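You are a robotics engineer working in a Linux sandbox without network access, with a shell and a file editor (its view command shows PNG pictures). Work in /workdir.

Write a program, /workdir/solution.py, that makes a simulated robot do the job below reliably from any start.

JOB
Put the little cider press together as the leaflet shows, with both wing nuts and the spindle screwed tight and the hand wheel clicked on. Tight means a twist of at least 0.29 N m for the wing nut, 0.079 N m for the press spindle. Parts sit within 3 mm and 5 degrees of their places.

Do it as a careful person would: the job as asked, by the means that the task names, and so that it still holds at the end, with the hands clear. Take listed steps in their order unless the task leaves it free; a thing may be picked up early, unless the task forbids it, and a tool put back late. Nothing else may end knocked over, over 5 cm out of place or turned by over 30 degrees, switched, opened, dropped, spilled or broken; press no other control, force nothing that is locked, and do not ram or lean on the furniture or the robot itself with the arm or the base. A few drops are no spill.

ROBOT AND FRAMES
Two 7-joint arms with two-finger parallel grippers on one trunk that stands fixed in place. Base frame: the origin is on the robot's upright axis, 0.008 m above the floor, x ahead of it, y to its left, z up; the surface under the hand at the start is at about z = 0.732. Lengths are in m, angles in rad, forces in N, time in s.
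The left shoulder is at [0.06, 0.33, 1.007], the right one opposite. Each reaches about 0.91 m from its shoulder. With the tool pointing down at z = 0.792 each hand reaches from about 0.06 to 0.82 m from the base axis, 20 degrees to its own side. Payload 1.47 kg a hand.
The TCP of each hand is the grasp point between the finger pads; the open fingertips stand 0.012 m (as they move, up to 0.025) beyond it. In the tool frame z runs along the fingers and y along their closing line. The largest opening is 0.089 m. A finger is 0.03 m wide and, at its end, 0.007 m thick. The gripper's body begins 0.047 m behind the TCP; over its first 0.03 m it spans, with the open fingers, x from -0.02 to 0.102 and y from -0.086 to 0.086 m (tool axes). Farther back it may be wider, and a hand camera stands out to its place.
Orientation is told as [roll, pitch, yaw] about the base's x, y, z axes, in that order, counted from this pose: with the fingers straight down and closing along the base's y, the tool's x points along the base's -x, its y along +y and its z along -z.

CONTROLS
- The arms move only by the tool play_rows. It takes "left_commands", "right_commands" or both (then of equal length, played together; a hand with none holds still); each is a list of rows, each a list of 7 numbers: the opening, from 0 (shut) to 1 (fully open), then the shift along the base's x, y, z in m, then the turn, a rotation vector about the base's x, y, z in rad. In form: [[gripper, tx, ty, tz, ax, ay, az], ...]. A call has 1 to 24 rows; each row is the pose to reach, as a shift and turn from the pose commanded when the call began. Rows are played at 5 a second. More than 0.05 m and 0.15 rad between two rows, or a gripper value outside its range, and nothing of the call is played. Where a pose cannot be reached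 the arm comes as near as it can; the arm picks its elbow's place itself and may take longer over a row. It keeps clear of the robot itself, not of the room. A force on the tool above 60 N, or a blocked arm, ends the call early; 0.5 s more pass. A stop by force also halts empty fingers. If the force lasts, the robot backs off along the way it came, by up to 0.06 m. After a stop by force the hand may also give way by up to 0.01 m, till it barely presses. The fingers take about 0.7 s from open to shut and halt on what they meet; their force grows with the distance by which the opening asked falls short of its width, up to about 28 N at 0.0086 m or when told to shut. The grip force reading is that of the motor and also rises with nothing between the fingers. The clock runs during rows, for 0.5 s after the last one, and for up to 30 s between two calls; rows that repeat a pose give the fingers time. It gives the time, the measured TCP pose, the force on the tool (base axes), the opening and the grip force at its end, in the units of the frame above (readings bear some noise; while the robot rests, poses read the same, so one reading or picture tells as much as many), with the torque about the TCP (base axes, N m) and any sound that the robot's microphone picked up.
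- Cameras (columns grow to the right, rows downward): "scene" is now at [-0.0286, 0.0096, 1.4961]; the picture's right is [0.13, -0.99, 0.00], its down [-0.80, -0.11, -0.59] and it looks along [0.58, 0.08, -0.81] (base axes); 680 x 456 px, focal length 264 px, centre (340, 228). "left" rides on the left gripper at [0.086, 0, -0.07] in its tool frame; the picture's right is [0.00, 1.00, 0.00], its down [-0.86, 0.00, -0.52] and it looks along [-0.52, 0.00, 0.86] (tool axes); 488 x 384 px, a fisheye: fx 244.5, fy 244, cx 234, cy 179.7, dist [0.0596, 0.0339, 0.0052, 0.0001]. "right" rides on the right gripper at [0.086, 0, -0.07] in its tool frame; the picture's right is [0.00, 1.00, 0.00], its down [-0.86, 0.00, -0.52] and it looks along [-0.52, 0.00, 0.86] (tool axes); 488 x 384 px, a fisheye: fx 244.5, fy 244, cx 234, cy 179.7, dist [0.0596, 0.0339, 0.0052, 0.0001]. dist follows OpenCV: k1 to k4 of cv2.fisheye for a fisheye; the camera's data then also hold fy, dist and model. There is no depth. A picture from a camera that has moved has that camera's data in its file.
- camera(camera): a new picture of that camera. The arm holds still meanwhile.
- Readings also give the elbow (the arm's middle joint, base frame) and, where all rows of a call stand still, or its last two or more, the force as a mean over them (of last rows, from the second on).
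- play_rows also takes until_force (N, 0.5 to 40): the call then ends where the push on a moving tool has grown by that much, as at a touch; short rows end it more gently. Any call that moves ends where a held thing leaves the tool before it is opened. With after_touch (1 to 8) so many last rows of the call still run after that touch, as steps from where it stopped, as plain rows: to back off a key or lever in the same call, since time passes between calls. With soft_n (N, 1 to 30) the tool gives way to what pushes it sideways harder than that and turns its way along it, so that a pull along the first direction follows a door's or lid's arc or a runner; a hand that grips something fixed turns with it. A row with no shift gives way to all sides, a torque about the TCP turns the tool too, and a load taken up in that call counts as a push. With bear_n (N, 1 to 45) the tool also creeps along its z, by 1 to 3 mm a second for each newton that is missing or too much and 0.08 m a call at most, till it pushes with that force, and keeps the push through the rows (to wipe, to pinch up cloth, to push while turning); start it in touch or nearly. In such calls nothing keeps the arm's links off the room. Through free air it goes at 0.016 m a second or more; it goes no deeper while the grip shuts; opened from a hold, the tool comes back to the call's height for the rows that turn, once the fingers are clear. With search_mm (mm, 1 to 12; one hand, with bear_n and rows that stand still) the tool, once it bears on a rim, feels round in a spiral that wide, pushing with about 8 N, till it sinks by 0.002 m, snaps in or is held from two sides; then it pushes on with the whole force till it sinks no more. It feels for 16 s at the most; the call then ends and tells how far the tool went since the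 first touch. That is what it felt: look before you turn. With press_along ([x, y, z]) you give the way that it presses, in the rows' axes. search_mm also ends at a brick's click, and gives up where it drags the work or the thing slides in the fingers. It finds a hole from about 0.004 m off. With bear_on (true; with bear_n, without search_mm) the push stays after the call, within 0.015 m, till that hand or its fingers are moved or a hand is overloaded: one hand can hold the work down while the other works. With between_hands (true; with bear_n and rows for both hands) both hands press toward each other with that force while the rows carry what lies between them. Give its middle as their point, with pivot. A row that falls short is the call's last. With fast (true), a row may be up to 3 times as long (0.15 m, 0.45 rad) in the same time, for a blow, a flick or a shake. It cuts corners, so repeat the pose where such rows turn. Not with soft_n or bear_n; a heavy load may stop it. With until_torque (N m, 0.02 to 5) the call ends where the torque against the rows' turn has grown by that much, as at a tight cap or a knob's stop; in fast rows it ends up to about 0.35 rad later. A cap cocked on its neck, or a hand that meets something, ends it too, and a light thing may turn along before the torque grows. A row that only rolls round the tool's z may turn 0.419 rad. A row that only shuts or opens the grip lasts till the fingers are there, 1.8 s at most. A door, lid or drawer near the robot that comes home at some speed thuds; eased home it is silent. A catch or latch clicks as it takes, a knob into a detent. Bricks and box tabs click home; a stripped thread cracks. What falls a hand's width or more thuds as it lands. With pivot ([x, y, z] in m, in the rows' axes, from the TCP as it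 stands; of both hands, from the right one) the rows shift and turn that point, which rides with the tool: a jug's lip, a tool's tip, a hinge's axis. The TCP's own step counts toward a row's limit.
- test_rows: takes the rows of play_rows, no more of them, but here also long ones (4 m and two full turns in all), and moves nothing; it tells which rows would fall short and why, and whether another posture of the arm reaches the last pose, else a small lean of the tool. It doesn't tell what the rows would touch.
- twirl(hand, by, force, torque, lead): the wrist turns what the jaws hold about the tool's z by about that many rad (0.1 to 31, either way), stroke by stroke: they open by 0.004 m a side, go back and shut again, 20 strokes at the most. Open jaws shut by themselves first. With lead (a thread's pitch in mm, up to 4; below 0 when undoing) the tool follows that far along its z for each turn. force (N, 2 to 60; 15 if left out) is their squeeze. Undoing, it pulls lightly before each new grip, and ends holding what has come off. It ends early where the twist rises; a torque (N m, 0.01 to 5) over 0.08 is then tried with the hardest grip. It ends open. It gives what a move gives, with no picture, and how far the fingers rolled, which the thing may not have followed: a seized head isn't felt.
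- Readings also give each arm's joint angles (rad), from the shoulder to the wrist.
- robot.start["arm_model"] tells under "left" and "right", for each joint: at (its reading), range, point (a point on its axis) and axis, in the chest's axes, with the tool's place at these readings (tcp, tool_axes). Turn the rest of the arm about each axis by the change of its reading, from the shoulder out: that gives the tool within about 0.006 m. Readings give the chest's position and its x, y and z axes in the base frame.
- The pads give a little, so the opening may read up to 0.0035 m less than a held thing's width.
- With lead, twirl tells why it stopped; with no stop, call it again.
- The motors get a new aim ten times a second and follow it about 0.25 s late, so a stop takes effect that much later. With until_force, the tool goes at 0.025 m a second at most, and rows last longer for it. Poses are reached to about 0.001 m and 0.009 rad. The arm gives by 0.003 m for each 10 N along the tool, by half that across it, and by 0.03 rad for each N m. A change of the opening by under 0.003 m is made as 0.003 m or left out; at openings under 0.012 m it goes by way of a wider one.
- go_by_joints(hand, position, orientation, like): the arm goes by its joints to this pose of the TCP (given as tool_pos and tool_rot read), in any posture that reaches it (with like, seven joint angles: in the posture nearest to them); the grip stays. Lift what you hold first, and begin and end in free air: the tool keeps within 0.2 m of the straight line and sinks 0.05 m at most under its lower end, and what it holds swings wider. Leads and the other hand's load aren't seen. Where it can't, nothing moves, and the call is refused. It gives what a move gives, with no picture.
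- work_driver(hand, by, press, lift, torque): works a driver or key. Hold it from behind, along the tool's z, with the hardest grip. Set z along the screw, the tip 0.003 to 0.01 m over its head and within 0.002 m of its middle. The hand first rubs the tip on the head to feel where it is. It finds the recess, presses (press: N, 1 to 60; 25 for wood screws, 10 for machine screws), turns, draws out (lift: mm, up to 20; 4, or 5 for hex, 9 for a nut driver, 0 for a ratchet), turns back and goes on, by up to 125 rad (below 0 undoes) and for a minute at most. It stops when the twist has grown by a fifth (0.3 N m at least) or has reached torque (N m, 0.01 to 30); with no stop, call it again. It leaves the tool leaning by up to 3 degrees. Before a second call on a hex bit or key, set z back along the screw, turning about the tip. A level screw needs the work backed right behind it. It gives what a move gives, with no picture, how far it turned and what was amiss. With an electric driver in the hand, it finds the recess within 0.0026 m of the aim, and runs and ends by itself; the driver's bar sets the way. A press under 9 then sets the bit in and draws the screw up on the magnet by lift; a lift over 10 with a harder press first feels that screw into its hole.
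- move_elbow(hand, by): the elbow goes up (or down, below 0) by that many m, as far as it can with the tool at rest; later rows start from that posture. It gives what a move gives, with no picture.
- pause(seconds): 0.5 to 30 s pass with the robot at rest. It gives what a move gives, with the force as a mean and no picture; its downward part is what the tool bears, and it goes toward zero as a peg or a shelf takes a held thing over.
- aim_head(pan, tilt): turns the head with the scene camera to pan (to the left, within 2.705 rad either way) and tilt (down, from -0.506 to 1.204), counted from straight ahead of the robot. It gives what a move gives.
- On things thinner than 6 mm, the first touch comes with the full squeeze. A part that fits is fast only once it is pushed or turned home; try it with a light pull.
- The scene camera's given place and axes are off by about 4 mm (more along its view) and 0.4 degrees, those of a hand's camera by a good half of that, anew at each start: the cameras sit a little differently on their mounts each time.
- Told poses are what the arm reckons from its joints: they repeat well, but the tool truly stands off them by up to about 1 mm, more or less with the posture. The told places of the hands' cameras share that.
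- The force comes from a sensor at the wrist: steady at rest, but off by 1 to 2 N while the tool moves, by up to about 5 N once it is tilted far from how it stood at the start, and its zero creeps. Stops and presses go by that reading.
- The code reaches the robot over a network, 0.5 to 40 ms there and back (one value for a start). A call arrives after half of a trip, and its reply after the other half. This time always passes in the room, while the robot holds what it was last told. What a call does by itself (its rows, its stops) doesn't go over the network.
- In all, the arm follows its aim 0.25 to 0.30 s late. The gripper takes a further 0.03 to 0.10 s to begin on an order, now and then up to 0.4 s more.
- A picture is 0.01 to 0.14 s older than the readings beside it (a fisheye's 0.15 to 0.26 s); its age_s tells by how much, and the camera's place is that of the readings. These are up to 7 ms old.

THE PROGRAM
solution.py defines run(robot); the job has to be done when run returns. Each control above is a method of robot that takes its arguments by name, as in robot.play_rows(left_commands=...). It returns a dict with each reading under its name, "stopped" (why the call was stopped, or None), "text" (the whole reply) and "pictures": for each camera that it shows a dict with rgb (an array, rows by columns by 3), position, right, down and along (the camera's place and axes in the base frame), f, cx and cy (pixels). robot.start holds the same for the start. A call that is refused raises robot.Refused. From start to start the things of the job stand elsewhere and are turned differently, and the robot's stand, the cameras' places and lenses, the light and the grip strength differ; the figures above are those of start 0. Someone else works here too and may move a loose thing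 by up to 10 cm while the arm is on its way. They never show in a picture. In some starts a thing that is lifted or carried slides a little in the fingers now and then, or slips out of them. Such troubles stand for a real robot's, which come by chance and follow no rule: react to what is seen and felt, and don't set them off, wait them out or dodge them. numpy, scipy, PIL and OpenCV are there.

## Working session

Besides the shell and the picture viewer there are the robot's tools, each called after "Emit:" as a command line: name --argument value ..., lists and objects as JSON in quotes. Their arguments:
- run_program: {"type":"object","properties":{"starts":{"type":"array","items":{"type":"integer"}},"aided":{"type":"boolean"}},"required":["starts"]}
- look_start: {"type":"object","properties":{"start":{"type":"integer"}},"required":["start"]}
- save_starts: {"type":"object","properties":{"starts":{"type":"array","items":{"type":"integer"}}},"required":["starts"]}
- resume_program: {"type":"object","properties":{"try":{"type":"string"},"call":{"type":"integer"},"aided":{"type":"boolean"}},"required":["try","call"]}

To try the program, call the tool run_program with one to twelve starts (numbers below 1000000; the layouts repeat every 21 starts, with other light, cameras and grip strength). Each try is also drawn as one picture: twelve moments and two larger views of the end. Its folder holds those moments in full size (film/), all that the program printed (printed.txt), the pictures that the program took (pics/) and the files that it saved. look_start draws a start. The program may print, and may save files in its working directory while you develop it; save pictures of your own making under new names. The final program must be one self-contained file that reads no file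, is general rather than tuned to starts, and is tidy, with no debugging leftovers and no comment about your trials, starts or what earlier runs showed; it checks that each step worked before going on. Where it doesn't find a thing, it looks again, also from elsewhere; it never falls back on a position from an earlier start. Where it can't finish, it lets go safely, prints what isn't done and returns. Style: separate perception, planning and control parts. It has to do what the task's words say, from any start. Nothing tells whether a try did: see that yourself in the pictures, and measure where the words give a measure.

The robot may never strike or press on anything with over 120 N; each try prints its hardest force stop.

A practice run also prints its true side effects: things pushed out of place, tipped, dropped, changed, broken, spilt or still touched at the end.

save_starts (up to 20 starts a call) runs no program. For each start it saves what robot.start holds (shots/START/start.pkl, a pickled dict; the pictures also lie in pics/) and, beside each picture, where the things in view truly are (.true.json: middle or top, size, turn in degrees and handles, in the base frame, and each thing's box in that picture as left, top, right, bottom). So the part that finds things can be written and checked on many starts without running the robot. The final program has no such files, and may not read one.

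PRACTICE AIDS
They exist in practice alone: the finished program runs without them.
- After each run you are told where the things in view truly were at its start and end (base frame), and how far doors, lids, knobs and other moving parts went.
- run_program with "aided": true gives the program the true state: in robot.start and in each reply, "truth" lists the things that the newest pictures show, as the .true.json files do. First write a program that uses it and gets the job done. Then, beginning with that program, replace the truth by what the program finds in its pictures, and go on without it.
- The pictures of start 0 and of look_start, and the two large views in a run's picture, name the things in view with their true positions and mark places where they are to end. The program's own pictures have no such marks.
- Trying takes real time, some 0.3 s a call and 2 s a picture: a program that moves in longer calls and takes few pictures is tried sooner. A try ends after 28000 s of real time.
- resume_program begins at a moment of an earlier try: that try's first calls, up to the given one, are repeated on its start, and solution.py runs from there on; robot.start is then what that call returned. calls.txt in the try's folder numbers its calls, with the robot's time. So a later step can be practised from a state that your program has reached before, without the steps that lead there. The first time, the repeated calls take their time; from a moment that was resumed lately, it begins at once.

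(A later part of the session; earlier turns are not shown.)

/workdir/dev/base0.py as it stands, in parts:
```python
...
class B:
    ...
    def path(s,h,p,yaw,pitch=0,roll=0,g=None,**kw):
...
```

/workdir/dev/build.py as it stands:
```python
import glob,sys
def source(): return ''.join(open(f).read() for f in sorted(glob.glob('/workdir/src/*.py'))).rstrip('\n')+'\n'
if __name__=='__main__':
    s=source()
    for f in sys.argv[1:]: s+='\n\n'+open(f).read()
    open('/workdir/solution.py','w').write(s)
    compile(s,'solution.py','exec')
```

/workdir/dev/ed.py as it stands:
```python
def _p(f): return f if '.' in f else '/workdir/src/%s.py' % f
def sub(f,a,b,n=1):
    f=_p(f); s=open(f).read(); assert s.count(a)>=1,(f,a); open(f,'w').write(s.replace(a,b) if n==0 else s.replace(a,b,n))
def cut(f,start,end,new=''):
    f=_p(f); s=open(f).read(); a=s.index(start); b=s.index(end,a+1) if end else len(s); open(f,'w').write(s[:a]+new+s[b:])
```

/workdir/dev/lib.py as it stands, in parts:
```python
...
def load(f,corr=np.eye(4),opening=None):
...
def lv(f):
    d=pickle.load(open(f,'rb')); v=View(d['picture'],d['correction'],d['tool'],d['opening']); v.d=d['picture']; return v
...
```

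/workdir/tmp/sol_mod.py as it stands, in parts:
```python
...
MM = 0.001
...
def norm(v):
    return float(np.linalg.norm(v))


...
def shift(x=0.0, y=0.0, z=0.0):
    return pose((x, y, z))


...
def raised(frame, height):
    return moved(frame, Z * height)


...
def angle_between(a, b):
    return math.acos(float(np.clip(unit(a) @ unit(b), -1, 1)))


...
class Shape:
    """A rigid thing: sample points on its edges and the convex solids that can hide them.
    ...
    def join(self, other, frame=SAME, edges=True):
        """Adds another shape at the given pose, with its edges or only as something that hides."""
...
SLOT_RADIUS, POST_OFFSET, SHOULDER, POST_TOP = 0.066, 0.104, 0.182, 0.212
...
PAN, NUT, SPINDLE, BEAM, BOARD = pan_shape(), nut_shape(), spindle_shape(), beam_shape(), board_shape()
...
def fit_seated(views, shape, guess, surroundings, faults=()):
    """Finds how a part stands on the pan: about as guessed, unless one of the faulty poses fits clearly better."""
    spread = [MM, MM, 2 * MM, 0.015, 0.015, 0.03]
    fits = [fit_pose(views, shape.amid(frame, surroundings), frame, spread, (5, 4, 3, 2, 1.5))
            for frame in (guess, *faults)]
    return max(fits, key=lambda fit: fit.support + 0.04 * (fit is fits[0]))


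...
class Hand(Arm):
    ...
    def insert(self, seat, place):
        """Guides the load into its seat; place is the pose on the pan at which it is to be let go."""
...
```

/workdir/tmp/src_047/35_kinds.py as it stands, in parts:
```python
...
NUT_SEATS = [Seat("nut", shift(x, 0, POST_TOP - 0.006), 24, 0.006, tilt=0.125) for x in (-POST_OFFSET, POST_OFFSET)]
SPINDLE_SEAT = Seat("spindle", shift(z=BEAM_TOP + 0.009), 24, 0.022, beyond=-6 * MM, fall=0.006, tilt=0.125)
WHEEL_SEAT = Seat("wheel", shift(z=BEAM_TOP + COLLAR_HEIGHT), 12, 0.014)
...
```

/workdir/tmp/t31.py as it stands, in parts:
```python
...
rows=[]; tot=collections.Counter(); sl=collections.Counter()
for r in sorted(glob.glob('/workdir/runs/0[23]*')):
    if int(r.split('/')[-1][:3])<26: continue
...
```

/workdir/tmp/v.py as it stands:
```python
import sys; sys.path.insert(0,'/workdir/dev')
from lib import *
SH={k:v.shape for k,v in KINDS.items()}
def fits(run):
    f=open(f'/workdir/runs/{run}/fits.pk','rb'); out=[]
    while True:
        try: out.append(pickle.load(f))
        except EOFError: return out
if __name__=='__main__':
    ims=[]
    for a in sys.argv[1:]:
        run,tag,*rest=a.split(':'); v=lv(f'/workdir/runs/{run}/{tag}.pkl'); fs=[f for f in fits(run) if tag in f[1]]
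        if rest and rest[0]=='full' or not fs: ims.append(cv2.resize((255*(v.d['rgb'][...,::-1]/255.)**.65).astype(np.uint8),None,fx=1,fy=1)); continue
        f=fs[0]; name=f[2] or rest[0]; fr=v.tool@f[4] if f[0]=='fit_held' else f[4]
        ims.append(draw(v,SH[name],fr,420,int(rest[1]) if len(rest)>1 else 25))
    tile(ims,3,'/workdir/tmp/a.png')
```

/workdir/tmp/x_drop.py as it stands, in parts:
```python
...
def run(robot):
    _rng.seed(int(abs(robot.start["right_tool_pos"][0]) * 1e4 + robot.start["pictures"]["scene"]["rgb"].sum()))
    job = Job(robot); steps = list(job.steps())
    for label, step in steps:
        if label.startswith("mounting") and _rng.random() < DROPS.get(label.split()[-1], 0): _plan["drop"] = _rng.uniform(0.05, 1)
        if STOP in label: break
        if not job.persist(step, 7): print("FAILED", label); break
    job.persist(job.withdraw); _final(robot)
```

```bash
cd /workdir && python3 - <<'EOF'
import glob,json,numpy as np
fs=sorted(glob.glob('runs/047_start141/pics/*.json'),key=lambda f:int(f.split('/')[-1].split('_')[0]))
out=[]
for f in fs:
    n=f.split('/')[-1][:-5]; k=int(n.split('_')[0])
    if 640<k<1130: d=json.load(open(f)); out.append('%d%s%s'%(k,n.split('_')[1][0],(np.array(d['position'])*100).round().astype(int).tolist()))
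print(' '.join(out).replace(', ',','))
EOF
for s in 105 107 110 116 117; do grep -B1 "spindle does not sit" runs/044_start$s/printed.txt | head -1 | cut -c1-150; done
```

```text
642r[53,-30,93] 646r[41,-24,93] 652r[56,-30,86] 662r[44,2,108] 673r[51,-2,115] 675r[48,-9,114] 678r[51,-2,113] 681r[43,0,112] 686r[44,2,109] 694r[56,-30,85] 704r[53,-30,93] 708r[41,-24,93] 715r[56,-30,86] 723r[44,2,109] 730r[51,-2,115] 732r[48,-9,114] 734r[51,-2,113] 737r[43,0,112] 743r[44,3,109] 753r[56,-30,85] 766r[53,-30,93] 772r[41,-24,93] 778r[56,-30,86] 787r[44,2,108] 800r[51,-2,115] 802r[48,-10,114] 804r[50,-2,113] 807r[43,0,112] 812r[44,2,110] 820r[54,-42,83] 834r[45,-33,94] 838r[53,-33,93] 842r[51,-40,88] 848r[43,3,107] 858r[51,-2,115] 860r[48,-9,114] 862r[51,-2,113] 865r[43,1,112] 870r[44,3,109] 879r[56,-30,85] 891r[51,-2,119] 893r[53,9,117] 895r[51,7,106] 901r[48,-10,123] 916l[60,36,86] 922l[54,36,100] 924l[43,44,99] 931l[57,36,88] 937l[50,7,106] 952l[50,-1,113] 955l[42,-2,111] 964r[45,-30,94] 971r[53,-28,93] 975r[56,-30,86] 981r[44,2,109] 990r[51,-2,115] 992r[48,-10,113] 996r[57,-44,94] 1000r[64,-48,92] 1002r[57,-45,105] 1004r[67,-38,103] 1007r[51,-54,102] 1011r[64,-46,94] 1015r[70,-51,92] 1021r[60,-39,92] 1028r[70,-52,89] 1036r[47,-32,90] 1043r[46,-31,94] 1047r[54,-31,92] 1053r[53,-37,87] 1062r[51,-33,89] 1070r[48,-36,94] 1075r[43,-30,92] 1079r[55,-31,88] 1086r[58,-8,106] 1098r[51,-12,116] 1100r[56,-18,114] 1103r[46,-4,109]
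   leans | true []
   leans | true []
   leans | true []
   leans | true []
   leans | true []
```

```bash
cd /workdir && for s in 105 107 110 116 117; do grep -B2 "spindle does not sit" runs/044_start$s/printed.txt | head -1 | cut -c1-150; done; cat > tmp/t44.py <<'EOF'
import sys; sys.path.insert(0,'/workdir/tmp')
from v import *
for run in sorted(glob.glob('/workdir/runs/04[134]_*')):
    run=run.split('/')[-1]; F=fits(run); pan=None
    for f in F:
        if f[0]=='fit_press': pan=f[4]
        if f[0]=='fit_seated' and pan is not None and abs(f[3][2,3]-pan[2,3]-.208)<.0005 and norm(f[3][:2,3]-pan[:2,3])<.01:
            vs=[lv(f'/workdir/runs/{run}/{t}.pkl') for t in f[1]]
            sur=Shape().join(BEAM,pan@shift(z=SHOULDER),edges=False)
            a=fit_seated(vs,SPINDLE,f[3],sur); b=fit_seated(vs,SPINDLE,raised(f[3],-.009),sur)
            print(run[:3],run[9:],'home %.2f z%.1f | sunk %.2f z%.1f'%(a.support,(a.frame-pan)[2,3]*1000,b.support,(b.frame-pan)[2,3]*1000), 'elev',[round(np.degrees(angle_between(v.eye-f[3][:3,3],Z))) for v in vs])
EOF
python3 tmp/t44.py
```

```text
   fit_seated  v0346r v0348r sup 0.58 n 239 at [502.   84.  931.9] d [ 0.8 -1.3 -8. ] [ 0.2 -0.4 -0. ]
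   fit_seated  v0452r v0454r sup 0.43 n 239 at [506.2  18.7 942.9] d [-0.7 -1.1 -6.5] [ 0.1  0.4 -0. ]
   fit_seated  v0350r v0354r sup 0.52 n 231 at [552.2  41.6 935.3] d [-0.7  0.5 -6.4] [-0.2 -0.2  0. ]
   fit_seated  v0375r v0377r sup 0.48 n 239 at [465.2  49.1 950.1] d [-0.3  1.  -7. ] [-0.3  0.  -0. ]
   fit_seated  v0358r v0360r sup 0.51 n 240 at [461.5  61.3 937. ] d [-1.1  1.  -7.2] [ 0.  -0.2 -0. ]
041 114 home 0.56 z208.9 | sunk 0.32 z197.2 elev [1, 23]
041 115 home 0.49 z207.7 | sunk 0.34 z197.3 elev [1, 24]
041 116 home 0.58 z206.8 | sunk 0.54 z205.3 elev [2, 24]
041 117 home 0.53 z207.2 | sunk 0.48 z204.8 elev [1, 24]
041 118 home 0.50 z207.7 | sunk 0.49 z205.2 elev [1, 23]
041 119 home 0.60 z208.3 | sunk 0.51 z205.0 elev [1, 24]
041 120 home 0.61 z207.6 | sunk 0.57 z206.3 elev [1, 25]
041 121 home 0.33 z206.6 | sunk 0.54 z198.1 elev [1, 25]
041 121 home 0.49 z201.7 | sunk 0.55 z198.0 elev [1, 24]
041 121 home 0.35 z208.8 | sunk 0.51 z197.4 elev [1, 25]
041 121 home 0.34 z204.2 | sunk 0.48 z197.7 elev [1, 24]
041 121 home 0.49 z200.5 | sunk 0.59 z198.3 elev [1, 24]
041 121 home 0.31 z203.3 | sunk 0.53 z198.0 elev [1, 25]
041 122 home 0.64 z208.3 | sunk 0.59 z207.2 elev [2, 24]
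041 123 home 0.59 z207.7 | sunk 0.58 z206.4 elev [1, 24]
041 124 home 0.61 z208.1 | sunk 0.28 z197.2 elev [2, 24]
041 125 home 0.48 z207.0 | sunk 0.44 z204.8 elev [1, 24]
043 105 home 0.52 z209.2 | sunk 0.38 z204.3 elev [1, 24]
043 107 home 0.53 z208.1 | sunk 0.50 z204.6 elev [2, 24]
043 116 home 0.53 z208.0 | sunk 0.48 z205.0 elev [1, 23]
044 105 home 0.58 z200.0 | sunk 0.60 z198.5 elev [1, 23]
044 105 home 0.54 z208.8 | sunk 0.48 z204.8 elev [0, 23]
044 107 home 0.43 z201.5 | sunk 0.50 z198.6 elev [1, 24]
044 107 home 0.50 z208.6 | sunk 0.40 z205.3 elev [2, 24]
044 110 home 0.52 z201.6 | sunk 0.59 z198.7 elev [1, 23]
044 110 home 0.64 z208.6 | sunk 0.54 z206.4 elev [0, 23]
044 112 home 0.36 z209.7 | sunk 0.56 z198.5 elev [1, 23]
044 116 home 0.48 z201.0 | sunk 0.56 z198.2 elev [1, 23]
044 116 home 0.58 z208.4 | sunk 0.55 z205.7 elev [0, 22]
044 117 home 0.51 z200.8 | sunk 0.57 z198.5 elev [1, 23]
044 117 home 0.54 z208.1 | sunk 0.50 z205.6 elev [1, 23]
```

```bash
cd /workdir && cat > tmp/e.py <<'EOF'
import sys; sys.path.insert(0,'dev')
from ed import *
sub('35_kinds','''24, 0.022, beyond=-6 * MM, fall=0.006, tilt=0.125)''','''24, 0.022, beyond=-6 * MM, fall=0.006, tilt=0.125,
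                    faults=[shift(z=-0.009)])''')
EOF
grep -q "faults=\[shift(z=-0.009)\]" src/35_kinds.py || python3 tmp/e.py; grep -n -A1 "^SPINDLE_SEAT" src/35_kinds.py; sed -i 's#runs/0\[23\]\*#runs/0[234]*#' tmp/t31.py; python3 tmp/t31.py | head -n -1 | sort | awk '{printf "%s; ", $0}' | sed 's/_start/:/g'
```

```text
126:SPINDLE_SEAT = Seat("spindle", shift(z=BEAM_TOP + 0.009), 24, 0.022, beyond=-6 * MM, fall=0.006, tilt=0.125,
127-                    faults=[shift(z=-0.009)])
Counter({'stave': 685, 'nut': 214, 'beam': 85, 'spindle': 78, 'wheel': 75, 'plate': 73, 'ram': 58, 'hoop': 52}) Counter({'nut': 10, 'stave': 7, 'beam': 6, 'spindle': 4, 'plate': 3, 'hoop': 3, 'wheel': 3, 'ram': 1}); beam 032:40 512; beam 036:52 437; beam 037:55 678; beam 041:121 520; beam 041:121 545; beam 043:117 155; hoop 035:39 597; hoop 041:120 366; hoop 042:108 385; plate 032:38 95; plate 037:65 111; plate 037:65 84; ram 042:108 433; spindle 035:50 772; spindle 037:59 1001; spindle 037:59 1069; spindle 037:59 1106; stave 032:36 363; stave 032:44 143; stave 034:42 381; stave 035:52 348; stave 037:55 525; stave 037:58 206; stave 041:125 290; wheel 032:38 1027; wheel 041:123 933; wheel 044:117 979; 
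```

```bash
cd /workdir && cat > tmp/x.py <<'EOF'
SKIP=()
DROPS=dict(stave=.06, plate=.4, hoop=.4, ram=.4, beam=.5, nut=.3, spindle=.45, wheel=.6)
STOP='zzz'
EOF
sed -i 's/job.persist(step, 7)/job.persist(step, 5)/' tmp/x_drop.py; python3 dev/build.py dev/dbg.py tmp/x_drop.py tmp/x.py && python3 -c "import solution"; df -h /workdir | tail -1; du -sh runs
```

```text
/dev/vda        252G   13G   69G  16% /
11G	runs
```

Emit:
run_program --starts '[150,151,152,153,154,155,156,157,158,159,160,161]' --aided true

```text
start 150: the program ran to its end; ended at 2061 s after 1026 calls; force stops 0; side effects: none; picture: runs/048_start150/film.png
truly, at the start (base frame, m): press pan middle [0.631, -0.021, 0.851], turned -85.0 degrees; oak stave middle [0.661, 0.362, 0.805], turned -83.0 degrees; oak stave middle [0.716, 0.369, 0.805], turned -83.0 degrees; oak stave middle [0.666, 0.32, 0.805], turned -83.0 degrees; oak stave middle [0.721, 0.327, 0.805], turned -83.0 degrees; oak stave middle [0.671, 0.278, 0.805], turned -83.0 degrees; oak stave middle [0.727, 0.285, 0.805], turned -83.0 degrees; oak stave middle [0.676, 0.237, 0.805], turned -83.0 degrees; oak stave middle [0.732, 0.244, 0.805], turned -83.0 degrees; oak stave middle [0.682, 0.195, 0.805], turned -83.0 degrees; oak stave middle [0.737, 0.202, 0.805], turned -83.0 degrees; oak stave middle [0.687, 0.153, 0.805], turned -83.0 degrees; oak stave middle [0.743, 0.16, 0.805], turned -83.0 degrees; drain plate middle [0.502, 0.4, 0.755], turned 27.0 degrees; basket hoop middle [0.536, 0.203, 0.755], turned -90.0 degrees; press ram middle [0.728, -0.227, 0.804], turned -91.0 degrees
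truly, at the end (base frame, m): press pan middle [0.499, -0.01, 0.851], turned -85.0 degrees; oak stave middle [0.488, 0.053, 0.825], turned -70.0 degrees; oak stave middle [0.468, -0.058, 0.825], turned -130.0 degrees; oak stave middle [0.522, 0.056, 0.825], turned -100.0 degrees; oak stave middle [0.561, -0.051, 0.825], turned -40.0 degrees; oak stave middle [0.498, -0.073, 0.825], turned -100.0 degrees; oak stave middle [0.445, 0.003, 0.825], turned -10.0 degrees; oak stave middle [0.533, -0.07, 0.825], turned -71.0 degrees; oak stave middle [0.573, 0.014, 0.825], turned -160.0 degrees; oak stave middle [0.46, 0.034, 0.825], turned -40.0 degrees; oak stave middle [0.448, -0.031, 0.825], turned -161.0 degrees; oak stave middle [0.553, 0.042, 0.825], turned -130.0 degrees; oak stave middle [0.576, -0.02, 0.825], turned 170.0 degrees; drain plate middle [0.51, -0.009, 0.785], turned 32.0 degrees; basket hoop middle [0.511, -0.009, 0.867], turned -101.0 degrees; press ram middle [0.51, -0.009, 0.84], turned -103.0 degrees
-0.1  0.7] [-0.3  0.4  0. ]
== #1019 clicking the wheel on t=2043 real=2483
   #1021 lower 3N left -0.7 dxy [0.2 0. ] F [ 0.  -0.9  0.8]
   #1023 r ! heard: snap
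FINAL [] 12 plate [-0.  -0.5 40. ] 0 hoop [  0.    0.5 122. ] 0 ram [-0.  -0.5 95. ] 0
..........................................................................................................................................................................................................................................................................................................................................................................................................................................................................................................................................................................................................................................................................................................................................................................................................................................................................................................................................................................................................................................................................................................................................................................................................................................................................................................................................................................................................................................................................................................................................................................................................................................................................................................................................................................................................................................................................................................................................................................................................................................................................................................................................................................................................................................................................................................................................

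start 151: the program ran to its end; ended at 2387 s after 1167 calls; force stops 0; side effects: none; picture: runs/048_start151/film.png
truly, at the start (base frame, m): press pan middle [0.639, 0.069, 0.849], turned -90.0 degrees; oak stave middle [0.63, 0.466, 0.803], turned -70.0 degrees; oak stave middle [0.683, 0.485, 0.803], turned -70.0 degrees; oak stave middle [0.645, 0.426, 0.803], turned -70.0 degrees; oak stave middle [0.697, 0.445, 0.803], turned -70.0 degrees; oak stave middle [0.659, 0.387, 0.803], turned -70.0 degrees; oak stave middle [0.711, 0.406, 0.803], turned -70.0 degrees; oak stave middle [0.673, 0.347, 0.803], turned -70.0 degrees; oak stave middle [0.726, 0.366, 0.803], turned -70.0 degrees; oak stave middle [0.687, 0.308, 0.803], turned -70.0 degrees; oak stave middle [0.74, 0.327, 0.803], turned -70.0 degrees; oak stave middle [0.701, 0.268, 0.803], turned -70.0 degrees; oak stave middle [0.754, 0.287, 0.803], turned -70.0 degrees; drain plate middle [0.403, 0.537, 0.753], turned -102.0 degrees; basket hoop middle [0.495, 0.36, 0.753], turned 105.0 degrees; press ram middle [0.622, -0.158, 0.802], turned -93.0 degrees
truly, at the end (base frame, m): press pan middle [0.463, 0.041, 0.849], turned -86.0 degrees; oak stave middle [0.453, 0.103, 0.823], turned -71.0 degrees; oak stave middle [0.518, 0.092, 0.823], turned -131.0 degrees; oak stave middle [0.487, 0.106, 0.823], turned -100.0 degrees; oak stave middle [0.525, -0.001, 0.823], turned -41.0 degrees; oak stave middle [0.463, -0.024, 0.823], turned -100.0 degrees; oak stave middle [0.41, 0.053, 0.823], turned -11.0 degrees; oak stave middle [0.497, -0.021, 0.823], turned -71.0 degrees; oak stave middle [0.537, 0.063, 0.823], turned 19.0 degrees; oak stave middle [0.425, 0.084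, 0.823], turned -40.0 degrees; oak stave middle [0.413, 0.019, 0.823], turned -161.0 degrees; oak stave middle [0.431, -0.009, 0.823], turned -131.0 degrees; oak stave middle [0.539, 0.03, 0.823], turned -11.0 degrees; drain plate middle [0.476, 0.041, 0.783], turned -143.0 degrees; basket hoop middle [0.476, 0.041, 0.865], turned 93.0 degrees; press ram middle [0.476, 0.041, 0.838], turned -87.0 degrees
.1  0.4] [-0.3 -0.6  0. ]
== #1159 clicking the wheel on t=2366 real=2605
   #1161 lower 3N left -1.0 dxy [ 0.3 -0.4] F [-0.7  0.6  0.5]
   #1163 r ! heard: snap
FINAL [] 12 plate [ 0.9  1.5 40. ] 0 hoop [  0.9   1.5 122. ] 0 ram [ 0.9  1.5 95. ] 0
..............................................................................................................................................................................................................................................................................................................................................................................................................................................................................................................................................................................................................................................................................................................................................................................................................................................................................................................................................................................................................................................................................................................................................................................................................................................................................................................................................................................................................................................................................................................................................................................................................................................................................................................................................................................................................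............................................................................................................................................................................................................................................................................................................................................................................................................................................................................................................................

start 152: the program ran to its end; ended at 2867 s after 1455 calls; force stops 0; side effects: none; picture: runs/048_start152/film.png
truly, at the start (base frame, m): press pan middle [0.653, 0.02, 0.84], turned -82.0 degrees; oak stave middle [0.629, 0.418, 0.794], turned -67.0 degrees; oak stave middle [0.681, 0.44, 0.794], turned -67.0 degrees; oak stave middle [0.646, 0.379, 0.794], turned -67.0 degrees; oak stave middle [0.697, 0.401, 0.794], turned -67.0 degrees; oak stave middle [0.662, 0.341, 0.794], turned -67.0 degrees; oak stave middle [0.713, 0.362, 0.794], turned -67.0 degrees; oak stave middle [0.678, 0.302, 0.794], turned -67.0 degrees; oak stave middle [0.73, 0.324, 0.794], turned -67.0 degrees; oak stave middle [0.694, 0.263, 0.794], turned -67.0 degrees; oak stave middle [0.746, 0.285, 0.794], turned -67.0 degrees; oak stave middle [0.711, 0.225, 0.794], turned -67.0 degrees; oak stave middle [0.762, 0.246, 0.794], turned -67.0 degrees; drain plate middle [0.36, 0.418, 0.744], turned 26.0 degrees; basket hoop middle [0.392, 0.194, 0.744], turned 97.0 degrees; press ram middle [0.717, -0.175, 0.793], turned -80.0 degrees
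truly, at the end (base frame, m): press pan middle [0.549, 0.038, 0.84], turned -82.0 degrees; oak stave middle [0.535, 0.101, 0.814], turned -67.0 degrees; oak stave middle [0.508, 0.079, 0.814], turned -37.0 degrees; oak stave middle [0.569, 0.105, 0.814], turned -97.0 degrees; oak stave middle [0.521, -0.012, 0.814], turned -127.0 degrees; oak stave middle [0.553, -0.025, 0.814], turned -97.0 degrees; oak stave middle [0.614, 0.001, 0.814], turned -37.0 degrees; oak stave middle [0.587, -0.02, 0.814], turned -67.0 degrees; oak stave middle [0.621, 0.066, 0.814], turned 23.0 degrees; oak stave middle [0.601, 0.092, 0.814], turned -127.0 degrees; oak stave middle [0.503, 0.016, 0.814], turned -157.0 degrees; oak stave middle [0.495, 0.048, 0.814], turned -7.0 degrees; oak stave middle [0.626, 0.032, 0.814], turned -7.0 degrees; drain plate middle [0.561, 0.04, 0.774], turned 34.0 degrees; basket hoop middle [0.56, 0.041, 0.856], turned -180.0 degrees; press ram middle [0.559, 0.041, 0.829], turned -72.0 degrees
-0.3  0.1  0. ]
== #1445 clicking the wheel on t=2840 real=3129
   #1447 lower 3N left -0.9 dxy [0.1 0.3] F [ 0.5 -0.6  1. ]
   #1451 r ! heard: snap
FINAL [(9, 62.1, 5)] 11 plate [-0.3  0.7 40. ] 0 hoop [ -1.4  -0.2 122. ] 0 ram [-1.6 -1.2 95. ] 0
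..........................................................................................................................................................................................................................................................................................................................................................................................................................................................................................................................................................................................................................................................................................................................................................................................................................................................................................................................................................................................................................................................................................................................................................................................................................................................................................................................................................................................................................................................................................................................................................................................................................................................................................................................................................................................................................................................................................................................................................................................................................................................................................................................................................................................................................................................................................................................................

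start 153: the program ran to its end; ended at 3208 s after 1664 calls; force stops 0; side effects: none; picture: runs/048_start153/film.png
truly, at the start (base frame, m): press pan middle [0.577, 0.092, 0.841], turned -93.0 degrees; oak stave middle [0.732, 0.463, 0.795], turned -97.0 degrees; oak stave middle [0.787, 0.456, 0.795], turned -97.0 degrees; oak stave middle [0.727, 0.422, 0.795], turned -97.0 degrees; oak stave middle [0.782, 0.415, 0.795], turned -97.0 degrees; oak stave middle [0.721, 0.38, 0.795], turned -97.0 degrees; oak stave middle [0.777, 0.373, 0.795], turned -97.0 degrees; oak stave middle [0.716, 0.338, 0.795], turned -97.0 degrees; oak stave middle [0.771, 0.331, 0.795], turned -97.0 degrees; oak stave middle [0.711, 0.297, 0.795], turned -97.0 degrees; oak stave middle [0.766, 0.29, 0.795], turned -97.0 degrees; oak stave middle [0.705, 0.255, 0.795], turned -97.0 degrees; oak stave middle [0.761, 0.248, 0.795], turned -97.0 degrees; drain plate middle [0.625, 0.574, 0.745], turned -79.0 degrees; basket hoop middle [0.497, 0.341, 0.745], turned -111.0 degrees; press ram middle [0.596, -0.128, 0.794], turned -87.0 degrees
truly, at the end (base frame, m): press pan middle [0.469, 0.028, 0.841], turned -95.0 degrees; oak stave middle [0.531, 0.07, 0.815], turned -140.0 degrees; oak stave middle [0.542, 0.005, 0.815], turned 160.0 degrees; oak stave middle [0.438, 0.078, 0.815], turned 131.0 degrees; oak stave middle [0.418, 0.016, 0.815], turned -170.0 degrees; oak stave middle [0.491, -0.034, 0.815], turned 100.0 degrees; oak stave middle [0.545, 0.039, 0.815], turned -170.0 degrees; oak stave middle [0.459, -0.031, 0.815], turned -110.0 degrees; oak stave middle [0.421, 0.049, 0.815], turned -20.0 degrees; oak stave middle [0.502, 0.089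, 0.815], turned -110.0 degrees; oak stave middle [0.523, -0.022, 0.815], turned -50.0 degrees; oak stave middle [0.468, 0.092, 0.815], turned -80.0 degrees; oak stave middle [0.432, -0.012, 0.815], turned -140.0 degrees; basket hoop middle [0.486, 0.032, 0.857], turned -98.0 degrees; press ram middle [0.479, 0.028, 0.83], turned -92.0 degrees; press crossbar middle [0.481, 0.028, 0.924], turned -95.0 degrees
-0.1] F [-0.4 -0.1  1.3]
   #1658 r ! heard: snap
   #1662 elbow r 0.17
FINAL [(9, 63.4, 5), (11, 61.8, 5), (8, 63.4, 5), (10, 62.2, 5)] 9 hoop [ -5.5   5.1 122. ] 0 ram [-0.9 -1.5 95. ] 0 crossbar [ -1.    0.5 189. ] 0 nut [-104.4   -0.6  210. ] 0
..........................................................................................................................................................................................................................................................................................................................................................................................................................................................................................................................................................................................................................................................................................................................................................................................................................................................................................................................................................................................................................................................................................................................................................................................................................................................................................................................................................................................................................................................................................................................................................................................................................................................................................................................................................................................................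................................................................................................................................................................................................................................................................................................................................................................................................................................................................................................................................

start 154: the program ran to its end; ended at 2713 s after 1413 calls; force stops 0; side effects: none; picture: runs/048_start154/film.png
truly, at the start (base frame, m): press pan middle [0.601, 0.14, 0.848], turned -87.0 degrees; oak stave middle [0.68, 0.531, 0.802], turned -96.0 degrees; oak stave middle [0.735, 0.525, 0.802], turned -96.0 degrees; oak stave middle [0.675, 0.489, 0.802], turned -96.0 degrees; oak stave middle [0.731, 0.483, 0.802], turned -96.0 degrees; oak stave middle [0.67, 0.448, 0.802], turned -96.0 degrees; oak stave middle [0.726, 0.442, 0.802], turned -96.0 degrees; oak stave middle [0.666, 0.406, 0.802], turned -96.0 degrees; oak stave middle [0.721, 0.4, 0.802], turned -96.0 degrees; oak stave middle [0.661, 0.364, 0.802], turned -96.0 degrees; oak stave middle [0.717, 0.358, 0.802], turned -96.0 degrees; oak stave middle [0.656, 0.323, 0.802], turned -96.0 degrees; oak stave middle [0.712, 0.316, 0.802], turned -96.0 degrees; drain plate middle [0.522, 0.624, 0.752], turned -9.0 degrees; basket hoop middle [0.497, 0.401, 0.752], turned -55.0 degrees; press ram middle [0.634, -0.059, 0.801], turned -92.0 degrees
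truly, at the end (base frame, m): press pan middle [0.446, 0.087, 0.848], turned -90.0 degrees; oak stave middle [0.504, 0.134, 0.822], turned -134.0 degrees; oak stave middle [0.517, 0.071, 0.822], turned -15.0 degrees; oak stave middle [0.41, 0.133, 0.822], turned 135.0 degrees; oak stave middle [0.395, 0.069, 0.822], turned -165.0 degrees; oak stave middle [0.474, 0.026, 0.822], turned -75.0 degrees; oak stave middle [0.521, 0.104, 0.822], turned 15.0 degrees; oak stave middle [0.441, 0.026, 0.822], turned -105.0 degrees; oak stave middle [0.393, 0.103, 0.822], turned -14.0 degrees; oak stave middle [0.474, 0.15, 0.822], turned -105.0 degrees; oak stave middle [0.502, 0.043, 0.822], turned -45.0 degrees; oak stave middle [0.44, 0.15, 0.822], turned -75.0 degrees; oak stave middle [0.413, 0.042, 0.822], turned -135.0 degrees; basket hoop middle [0.457, 0.093, 0.864], turned -71.0 degrees; press ram middle [0.457, 0.086, 0.837], turned -91.0 degrees; press crossbar middle [0.457, 0.087, 0.931], turned 90.0 degrees
 3N left -0.7 dxy [0.3 0.2] F [ 1.  -1.2  1.2]
   #1409 r ! heard: snap
FINAL [(2, 61.6, 5), (11, 63.2, 4), (1, 62.6, 5), (10, 63.3, 4)] 9 hoop [ -6.   -0.5 122. ] 0 ram [ 1.  -0.5 95. ] 0 crossbar [  0.   -0.5 189. ] 0 nut [-104.    -1.5  209. ] 0
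..........................................................................................................................................................................................................................................................................................................................................................................................................................................................................................................................................................................................................................................................................................................................................................................................................................................................................................................................................................................................................................................................................................................................................................................................................................................................................................................................................................................................................................................................................................................................................................................................................................................................................................................................................................................................................................................................................................................................................................................................................................................................................................................................................................................................................................................................................................................................................

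start 155: the program ran to its end; ended at 786 s after 376 calls; force stops 0; side effects: none; picture: runs/048_start155/film.png
truly, at the start (base frame, m): press pan middle [0.509, -0.037, 0.851], turned 86.0 degrees; oak stave middle [0.706, 0.342, 0.805], turned -97.0 degrees; oak stave middle [0.761, 0.336, 0.805], turned -97.0 degrees; oak stave middle [0.701, 0.301, 0.805], turned -97.0 degrees; oak stave middle [0.756, 0.294, 0.805], turned -97.0 degrees; oak stave middle [0.696, 0.259, 0.805], turned -97.0 degrees; oak stave middle [0.752, 0.252, 0.805], turned -97.0 degrees; oak stave middle [0.691, 0.217, 0.805], turned -97.0 degrees; oak stave middle [0.747, 0.211, 0.805], turned -97.0 degrees; oak stave middle [0.686, 0.175, 0.805], turned -97.0 degrees; oak stave middle [0.742, 0.169, 0.805], turned -97.0 degrees; oak stave middle [0.682, 0.134, 0.805], turned -97.0 degrees; oak stave middle [0.737, 0.127, 0.805], turned -97.0 degrees; drain plate middle [0.435, 0.396, 0.755], turned -81.0 degrees; basket hoop middle [0.526, 0.204, 0.755], turned -92.0 degrees; press ram middle [0.609, -0.243, 0.804], turned -93.0 degrees
truly, at the end (base frame, m): press pan middle [0.509, -0.037, 0.851], turned 86.0 degrees; oak stave middle [0.705, 0.342, 0.805], turned -96.0 degrees; oak stave middle [0.761, 0.336, 0.805], turned -96.0 degrees; oak stave middle [0.7, 0.301, 0.805], turned -97.0 degrees; oak stave middle [0.758, 0.299, 0.805], turned -96.0 degrees; oak stave middle [0.485, 0.028, 0.825], turned -79.0 degrees; oak stave middle [0.752, 0.257, 0.805], turned -96.0 degrees; oak stave middle [0.717, 0.258, 0.78], turned -137.0 degrees; oak stave middle [0.746, 0.211, 0.805], turned -97.0 degrees; oak stave middle [0.686, 0.175, 0.805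], turned -96.0 degrees; oak stave middle [0.742, 0.169, 0.805], turned -96.0 degrees; oak stave middle [0.682, 0.134, 0.805], turned -96.0 degrees; oak stave middle [0.737, 0.127, 0.805], turned -96.0 degrees; drain plate middle [0.498, -0.036, 0.785], turned -130.0 degrees; basket hoop middle [0.526, 0.204, 0.755], turned -92.0 degrees; press ram middle [0.609, -0.243, 0.804], turned -93.0 degrees
[711. 220. 811.] t27 0.28 [718. 251. 787.] t91 0.19 [722. 206. 804.] t21
Trouble: the stave cannot be taken.
FAILED mounting the stave
   #374 elbow l -0.02
FINAL [] 1 plate [ 0.2 -0.5 40. ] 0 hoop [241.6 -11.6  10. ] 0 ram [-198.5 -125.6   59. ] 0
....................................................................................................................................................................................................................................................................................................................................................................................................................................................................................................................................................................................................................................................................................................................................................................................................................................................................................................................................................................................................................................................................................................................................................................................................................................................................................................................................................................................................................................................................................................................................................................................................................................................................................................................................................................................................................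......................................................................................................................................................................................................................................................................................................................................................................................................................................................................................................................

start 156: the program ran to its end; ended at 1465 s after 716 calls; force stops 0; side effects: none; picture: runs/048_start156/film.png
truly, at the start (base frame, m): press pan middle [0.607, 0.048, 0.838], turned -85.0 degrees; oak stave middle [0.674, 0.478, 0.792], turned -91.0 degrees; oak stave middle [0.73, 0.478, 0.792], turned -91.0 degrees; oak stave middle [0.673, 0.436, 0.792], turned -91.0 degrees; oak stave middle [0.729, 0.436, 0.792], turned -91.0 degrees; oak stave middle [0.673, 0.394, 0.792], turned -91.0 degrees; oak stave middle [0.729, 0.394, 0.792], turned -91.0 degrees; oak stave middle [0.672, 0.352, 0.792], turned -91.0 degrees; oak stave middle [0.728, 0.352, 0.792], turned -91.0 degrees; oak stave middle [0.671, 0.31, 0.792], turned -91.0 degrees; oak stave middle [0.727, 0.31, 0.792], turned -91.0 degrees; oak stave middle [0.671, 0.268, 0.792], turned -91.0 degrees; oak stave middle [0.727, 0.268, 0.792], turned -91.0 degrees; drain plate middle [0.362, 0.476, 0.742], turned -66.0 degrees; basket hoop middle [0.469, 0.292, 0.742], turned -179.0 degrees; press ram middle [0.644, -0.147, 0.791], turned -83.0 degrees
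truly, at the end (base frame, m): press pan middle [0.494, 0.01, 0.838], turned -86.0 degrees; oak stave middle [0.549, 0.06, 0.812], turned -131.0 degrees; oak stave middle [0.57, -0.001, 0.812], turned 169.0 degrees; oak stave middle [0.455, 0.055, 0.812], turned 139.0 degrees; oak stave middle [0.443, -0.01, 0.812], turned -161.0 degrees; oak stave middle [0.527, -0.052, 0.812], turned -71.0 degrees; oak stave middle [0.568, 0.033, 0.812], turned -161.0 degrees; oak stave middle [0.518, 0.076, 0.812], turned -101.0 degrees; oak stave middle [0.555, -0.032, 0.812], turned -41.0 degrees; oak stave middle [0.484, 0.073, 0.812], turned -71.0 degrees; oak stave middle [0.462, -0.039, 0.812], turned -131.0 degrees; oak stave middle [0.493, -0.054, 0.812], turned -101.0 degrees; oak stave middle [0.44, 0.023, 0.812], turned -11.0 degrees; drain plate middle [0.506, 0.012, 0.772], turned -103.0 degrees; basket hoop middle [0.505, 0.011, 0.854], turned 170.0 degrees; press ram middle [0.505, 0.012, 0.827], turned -76.0 degrees
left 0.0 dxy [ 0.4 -0.4] F [-0.3 -0.2  0.9]
   #711 shut 0.0 F [-0.4  0.   0.6] tilt 52
Trouble: the fingers did not get hold of the nut.
FAILED mounting the nut
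FINAL [] 12 plate [-1.2  0.6 40. ] 0 hoop [ -0.2  -0.5 122. ] 0 ram [-1.2 -0.4 95. ] 0
..........................................................................................................................................................................................................................................................................................................................................................................................................................................................................................................................................................................................................................................................................................................................................................................................................................................................................................................................................................................................................................................................................................................................................................................................................................................................................................................................................................................................................................................................................................................................................................................................................................................................................................................................................................................................................................................................................................................................................................................................................................................................................................................................................................................................................................................................................................................................................

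start 157: the program ran to its end; ended at 1942 s after 947 calls; force stops 0; side effects: none; picture: runs/048_start157/film.png
truly, at the start (base frame, m): press pan middle [0.585, 0.089, 0.842], turned -93.0 degrees; oak stave middle [0.673, 0.478, 0.796], turned -93.0 degrees; oak stave middle [0.729, 0.475, 0.796], turned -93.0 degrees; oak stave middle [0.671, 0.436, 0.796], turned -93.0 degrees; oak stave middle [0.727, 0.433, 0.796], turned -93.0 degrees; oak stave middle [0.669, 0.394, 0.796], turned -93.0 degrees; oak stave middle [0.725, 0.391, 0.796], turned -93.0 degrees; oak stave middle [0.667, 0.352, 0.796], turned -93.0 degrees; oak stave middle [0.723, 0.349, 0.796], turned -93.0 degrees; oak stave middle [0.665, 0.31, 0.796], turned -93.0 degrees; oak stave middle [0.721, 0.307, 0.796], turned -93.0 degrees; oak stave middle [0.663, 0.268, 0.796], turned -93.0 degrees; oak stave middle [0.719, 0.265, 0.796], turned -93.0 degrees; drain plate middle [0.544, 0.519, 0.746], turned 159.0 degrees; basket hoop middle [0.532, 0.324, 0.746], turned -90.0 degrees; press ram middle [0.378, -0.192, 0.795], turned 63.0 degrees
truly, at the end (base frame, m): press pan middle [0.496, 0.017, 0.842], turned -89.0 degrees; oak stave middle [0.554, 0.064, 0.816], turned -135.0 degrees; oak stave middle [0.572, 0.001, 0.816], turned 166.0 degrees; oak stave middle [0.461, 0.063, 0.816], turned 135.0 degrees; oak stave middle [0.444, -0.001, 0.816], turned -164.0 degrees; oak stave middle [0.526, -0.046, 0.816], turned -74.0 degrees; oak stave middle [0.571, 0.035, 0.816], turned -165.0 degrees; oak stave middle [0.491, -0.046, 0.816], turned -104.0 degrees; oak stave middle [0.443, 0.034, 0.816], turned -14.0 degrees; oak stave middle [0.49, 0.08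, 0.816], turned -74.0 degrees; oak stave middle [0.461, -0.03, 0.816], turned -134.0 degrees; oak stave middle [0.524, 0.081, 0.816], turned -105.0 degrees; oak stave middle [0.555, -0.028, 0.816], turned -44.0 degrees; drain plate middle [0.508, 0.017, 0.776], turned 137.0 degrees; basket hoop middle [0.507, 0.018, 0.858], turned -89.0 degrees; press ram middle [0.508, 0.017, 0.831], turned 63.0 degrees
1 -0.3  0. ]
== #938 clicking the wheel on t=1922 real=2163
   #940 elbow r 0.06
   #942 lower 3N left -1.0 dxy [0.5 0.4] F [0.  0.2 0.7]
   #943 r ! heard: snap
FINAL [] 12 plate [ 0.2  0.5 40. ] 0 hoop [ -0.8  -0.5 122. ] 0 ram [ 0.2  0.5 95. ] 0
..............................................................................................................................................................................................................................................................................................................................................................................................................................................................................................................................................................................................................................................................................................................................................................................................................................................................................................................................................................................................................................................................................................................................................................................................................................................................................................................................................................................................................................................................................................................................................................................................................................................................................................................................................................................................................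............................................................................................................................................................................................................................................................................................................................................................................................................................................................................................................................

start 158: the program ran to its end; ended at 2073 s after 1029 calls; force stops 0; side effects: none; picture: runs/048_start158/film.png
truly, at the start (base frame, m): press pan middle [0.672, 0.052, 0.856], turned -91.0 degrees; oak stave middle [0.64, 0.467, 0.81], turned -74.0 degrees; oak stave middle [0.694, 0.482, 0.81], turned -74.0 degrees; oak stave middle [0.651, 0.426, 0.81], turned -74.0 degrees; oak stave middle [0.705, 0.442, 0.81], turned -74.0 degrees; oak stave middle [0.663, 0.386, 0.81], turned -74.0 degrees; oak stave middle [0.717, 0.401, 0.81], turned -74.0 degrees; oak stave middle [0.675, 0.346, 0.81], turned -74.0 degrees; oak stave middle [0.728, 0.361, 0.81], turned -74.0 degrees; oak stave middle [0.686, 0.305, 0.81], turned -74.0 degrees; oak stave middle [0.74, 0.321, 0.81], turned -74.0 degrees; oak stave middle [0.698, 0.265, 0.81], turned -74.0 degrees; oak stave middle [0.751, 0.28, 0.81], turned -74.0 degrees; drain plate middle [0.478, 0.49, 0.76], turned -110.0 degrees; basket hoop middle [0.492, 0.288, 0.76], turned -8.0 degrees; press ram middle [0.677, -0.172, 0.809], turned -84.0 degrees
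truly, at the end (base frame, m): press pan middle [0.447, 0.044, 0.856], turned -89.0 degrees; oak stave middle [0.441, 0.108, 0.83], turned -74.0 degrees; oak stave middle [0.412, -0.003, 0.83], turned -134.0 degrees; oak stave middle [0.475, 0.108, 0.83], turned -104.0 degrees; oak stave middle [0.506, -0.002, 0.83], turned -44.0 degrees; oak stave middle [0.442, -0.019, 0.83], turned -105.0 degrees; oak stave middle [0.395, 0.061, 0.83], turned -14.0 degrees; oak stave middle [0.476, -0.019, 0.83], turned -75.0 degrees; oak stave middle [0.522, 0.062, 0.83], turned 16.0 degrees; oak stave middle [0.41, 0.09, 0.83], turned -44.0 degrees; oak stave middle [0.394, 0.026, 0.83], turned -165.0 degrees; oak stave middle [0.504, 0.091, 0.83], turned -134.0 degrees; oak stave middle [0.522, 0.028, 0.83], turned -15.0 degrees; drain plate middle [0.459, 0.045, 0.79], turned -110.0 degrees; basket hoop middle [0.458, 0.045, 0.872], turned -23.0 degrees; press ram middle [0.458, 0.044, 0.845], turned -84.0 degrees
0.4 0.3] [-0.4  0.3  0. ]
== #1022 clicking the wheel on t=2055 real=2377
   #1024 lower 3N left -0.8 dxy [ 0.4 -0.1] F [-0.6  0.3 -0.3]
   #1026 r ! heard: snap
FINAL [] 12 plate [-0.8  0.5 40. ] 0 hoop [ -0.8  -0.5 122. ] 0 ram [ 0.2 -0.5 95. ] 0
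..........................................................................................................................................................................................................................................................................................................................................................................................................................................................................................................................................................................................................................................................................................................................................................................................................................................................................................................................................................................................................................................................................................................................................................................................................................................................................................................................................................................................................................................................................................................................................................................................................................................................................................................................................................................................................................................................................................................................................................................................................................................................................................................................................................................................................................................................................................................................................

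start 159: the program ran to its end; ended at 3498 s after 1729 calls; force stops 0; side effects: none; picture: runs/048_start159/film.png
truly, at the start (base frame, m): press pan middle [0.683, 0.095, 0.842], turned -83.0 degrees; oak stave middle [0.688, 0.487, 0.796], turned -81.0 degrees; oak stave middle [0.743, 0.495, 0.796], turned -81.0 degrees; oak stave middle [0.695, 0.445, 0.796], turned -81.0 degrees; oak stave middle [0.75, 0.454, 0.796], turned -81.0 degrees; oak stave middle [0.701, 0.404, 0.796], turned -81.0 degrees; oak stave middle [0.757, 0.413, 0.796], turned -81.0 degrees; oak stave middle [0.708, 0.362, 0.796], turned -81.0 degrees; oak stave middle [0.763, 0.371, 0.796], turned -81.0 degrees; oak stave middle [0.715, 0.321, 0.796], turned -81.0 degrees; oak stave middle [0.77, 0.33, 0.796], turned -81.0 degrees; oak stave middle [0.721, 0.279, 0.796], turned -81.0 degrees; oak stave middle [0.777, 0.288, 0.796], turned -81.0 degrees; drain plate middle [0.475, 0.541, 0.746], turned -10.0 degrees; basket hoop middle [0.557, 0.365, 0.747], turned -78.0 degrees; press ram middle [0.715, -0.108, 0.795], turned -76.0 degrees
truly, at the end (base frame, m): press pan middle [0.457, 0.062, 0.842], turned -84.0 degrees; oak stave middle [0.458, -0.002, 0.816], turned -99.0 degrees; oak stave middle [0.403, 0.073, 0.816], turned -9.0 degrees; oak stave middle [0.445, 0.124, 0.816], turned -69.0 degrees; oak stave middle [0.427, 0.012, 0.816], turned -129.0 degrees; oak stave middle [0.48, 0.128, 0.816], turned -100.0 degrees; oak stave middle [0.52, 0.021, 0.816], turned -39.0 degrees; oak stave middle [0.492, 0.001, 0.816], turned 110.0 degrees; oak stave middle [0.53, 0.086, 0.816], turned -159.0 degrees; oak stave middle [0.418, 0.105, 0.816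], turned 141.0 degrees; oak stave middle [0.407, 0.04, 0.816], turned -159.0 degrees; oak stave middle [0.51, 0.114, 0.816], turned -129.0 degrees; oak stave middle [0.533, 0.052, 0.816], turned 171.0 degrees; drain plate middle [0.47, 0.063, 0.776], turned -4.0 degrees; basket hoop middle [0.469, 0.064, 0.859], turned -60.0 degrees; press ram middle [0.469, 0.064, 0.831], turned -49.0 degrees
. ]
== #1720 clicking the wheel on t=3472 real=3429
   #1723 lower 3N left -0.2 dxy [-0.1  0.2] F [ 1.  -0.4  0. ]
   #1724 r ! heard: snap
   #1727 elbow r 0.06
FINAL [] 12 plate [ 0.4  1.5 40. ] 0 hoop [ -0.7   0.6 123. ] 0 ram [-0.7  0.6 95. ] 0
.........................................................................................................................................................................................................................................................................................................................................................................................................................................................................................................................................................................................................................................................................................................................................................................................................................................................................................................................................................................................................................................................................................................................................................................................................................................................................................................................................................................................................................................................................................................................................................................................................................................................................................................................................................................................................................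.................................................................................................................................................................................................................................................................................................................................................................................................................................................................................................................

start 160: the program ran to its end; ended at 2048 s after 1031 calls; force stops 1, the hardest at 68 N; side effects: none; picture: runs/048_start160/film.png
truly, at the start (base frame, m): press pan middle [0.615, 0.051, 0.852], turned 107.0 degrees; oak stave middle [0.647, 0.486, 0.806], turned -73.0 degrees; oak stave middle [0.7, 0.501, 0.806], turned -73.0 degrees; oak stave middle [0.659, 0.445, 0.806], turned -73.0 degrees; oak stave middle [0.712, 0.461, 0.806], turned -73.0 degrees; oak stave middle [0.671, 0.405, 0.806], turned -73.0 degrees; oak stave middle [0.724, 0.421, 0.806], turned -73.0 degrees; oak stave middle [0.683, 0.365, 0.806], turned -73.0 degrees; oak stave middle [0.736, 0.381, 0.806], turned -73.0 degrees; oak stave middle [0.694, 0.325, 0.806], turned -73.0 degrees; oak stave middle [0.748, 0.34, 0.806], turned -73.0 degrees; oak stave middle [0.706, 0.284, 0.806], turned -73.0 degrees; oak stave middle [0.76, 0.3, 0.806], turned -73.0 degrees; drain plate middle [0.392, 0.418, 0.756], turned -145.0 degrees; basket hoop middle [0.556, 0.278, 0.757], turned -79.0 degrees; press ram middle [0.717, -0.149, 0.805], turned -76.0 degrees
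truly, at the end (base frame, m): press pan middle [0.503, 0.04, 0.852], turned 109.0 degrees; oak stave middle [0.455, 0.09, 0.826], turned -56.0 degrees; oak stave middle [0.463, -0.023, 0.826], turned -116.0 degrees; oak stave middle [0.488, 0.102, 0.826], turned -86.0 degrees; oak stave middle [0.551, 0.007, 0.826], turned -26.0 degrees; oak stave middle [0.497, -0.029, 0.826], turned -86.0 degrees; oak stave middle [0.426, 0.031, 0.826], turned 3.0 degrees; oak stave middle [0.529, -0.018, 0.826], turned -56.0 degrees; oak stave middle [0.547, 0.073, 0.826], turned -146.0 degrees; oak stave middle [0.433, 0.065, 0.826], turned 153.0 degrees; oak stave middle [0.438, 0.0, 0.826], turned -146.0 degrees; oak stave middle [0.521, 0.095, 0.826], turned -116.0 degrees; oak stave middle [0.558, 0.041, 0.826], turned 4.0 degrees; basket hoop middle [0.492, 0.036, 0.869], turned -74.0 degrees; press ram middle [0.492, 0.036, 0.841], turned -87.0 degrees; press crossbar middle [0.492, 0.037, 0.935], turned 109.0 degrees
21 clicking the wheel on t=2022 real=2372
   #1023 lower 3N left -1.6 dxy [-0.   0.6] F [ 0.7 -0.5  0.8]
   #1026 r ! heard: snap
FINAL [] 11 hoop [ -0.2   0.2 123. ] 0 ram [-0.2  0.2 95. ] 0 crossbar [  0.7  -0.1 189. ] 0 nut [104.5   0.1 210. ] 0
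..........................................................................................................................................................................................................................................................................................................................................................................................................................................................................................................................................................................................................................................................................................................................................................................................................................................................................................................................................................................................................................................................................................................................................................................................................................................................................................................................................................................................................................................................................................................................................................................................................................................................................................................................................................................................................................................................................................................................................................................................................................................................................................................................................................................................................................................................................................................................................

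start 161: the program ran to its end; ended at 3024 s after 1542 calls; force stops 0; side effects: none; picture: runs/048_start161/film.png
truly, at the start (base frame, m): press pan middle [0.64, 0.038, 0.839], turned -83.0 degrees; oak stave middle [0.634, 0.447, 0.793], turned -68.0 degrees; oak stave middle [0.685, 0.468, 0.793], turned -68.0 degrees; oak stave middle [0.649, 0.408, 0.793], turned -68.0 degrees; oak stave middle [0.701, 0.429, 0.793], turned -68.0 degrees; oak stave middle [0.665, 0.369, 0.793], turned -68.0 degrees; oak stave middle [0.717, 0.39, 0.793], turned -68.0 degrees; oak stave middle [0.681, 0.33, 0.793], turned -68.0 degrees; oak stave middle [0.733, 0.351, 0.793], turned -68.0 degrees; oak stave middle [0.696, 0.291, 0.793], turned -68.0 degrees; oak stave middle [0.748, 0.312, 0.793], turned -68.0 degrees; oak stave middle [0.712, 0.252, 0.793], turned -68.0 degrees; oak stave middle [0.764, 0.273, 0.793], turned -68.0 degrees; drain plate middle [0.361, 0.414, 0.743], turned 94.0 degrees; basket hoop middle [0.493, 0.27, 0.744], turned 105.0 degrees; press ram middle [0.781, -0.159, 0.792], turned -4.0 degrees
truly, at the end (base frame, m): press pan middle [0.497, 0.013, 0.839], turned -85.0 degrees; oak stave middle [0.486, 0.076, 0.813], turned -70.0 degrees; oak stave middle [0.552, 0.064, 0.813], turned -130.0 degrees; oak stave middle [0.521, 0.079, 0.813], turned -100.0 degrees; oak stave middle [0.466, -0.037, 0.813], turned -130.0 degrees; oak stave middle [0.497, -0.052, 0.813], turned -101.0 degrees; oak stave middle [0.444, 0.025, 0.813], turned -11.0 degrees; oak stave middle [0.53, -0.049, 0.813], turned -70.0 degrees; oak stave middle [0.571, 0.036, 0.813], turned 20.0 degrees; oak stave middle [0.459, 0.057,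 0.813], turned -40.0 degrees; oak stave middle [0.447, -0.009, 0.813], turned -161.0 degrees; oak stave middle [0.559, -0.029, 0.813], turned -40.0 degrees; oak stave middle [0.573, 0.001, 0.813], turned -10.0 degrees; drain plate middle [0.509, 0.014, 0.773], turned 98.0 degrees; basket hoop middle [0.509, 0.013, 0.856], turned 95.0 degrees; press ram middle [0.508, 0.014, 0.828], turned -30.0 degrees
icking the wheel on t=2991 real=3107
   #1533 lower 3N left -1.1 dxy [-0.1  0. ] F [ 0.8 -0.1  0. ]
   #1536 r ! heard: snap
   #1540 elbow r 0.02
FINAL [(11, 67.0, 180)] 12 plate [ 0.   0.5 40. ] 0 hoop [  1.    0.5 123. ] 0 ram [-0.  -0.5 95. ] 0
................................................................................................................................................................................................................................................................................................................................................................................................................................................................................................................................................................................................................................................................................................................................................................................................................................................................................................................................................................................................................................................................................................................................................................................................................................................................................................................................................................................................................................................................................................................................................................................................................................................................................................................................................................................................................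..........................................................................................................................................................................................................................................................................................................................................................................................................................................................................................................................
```

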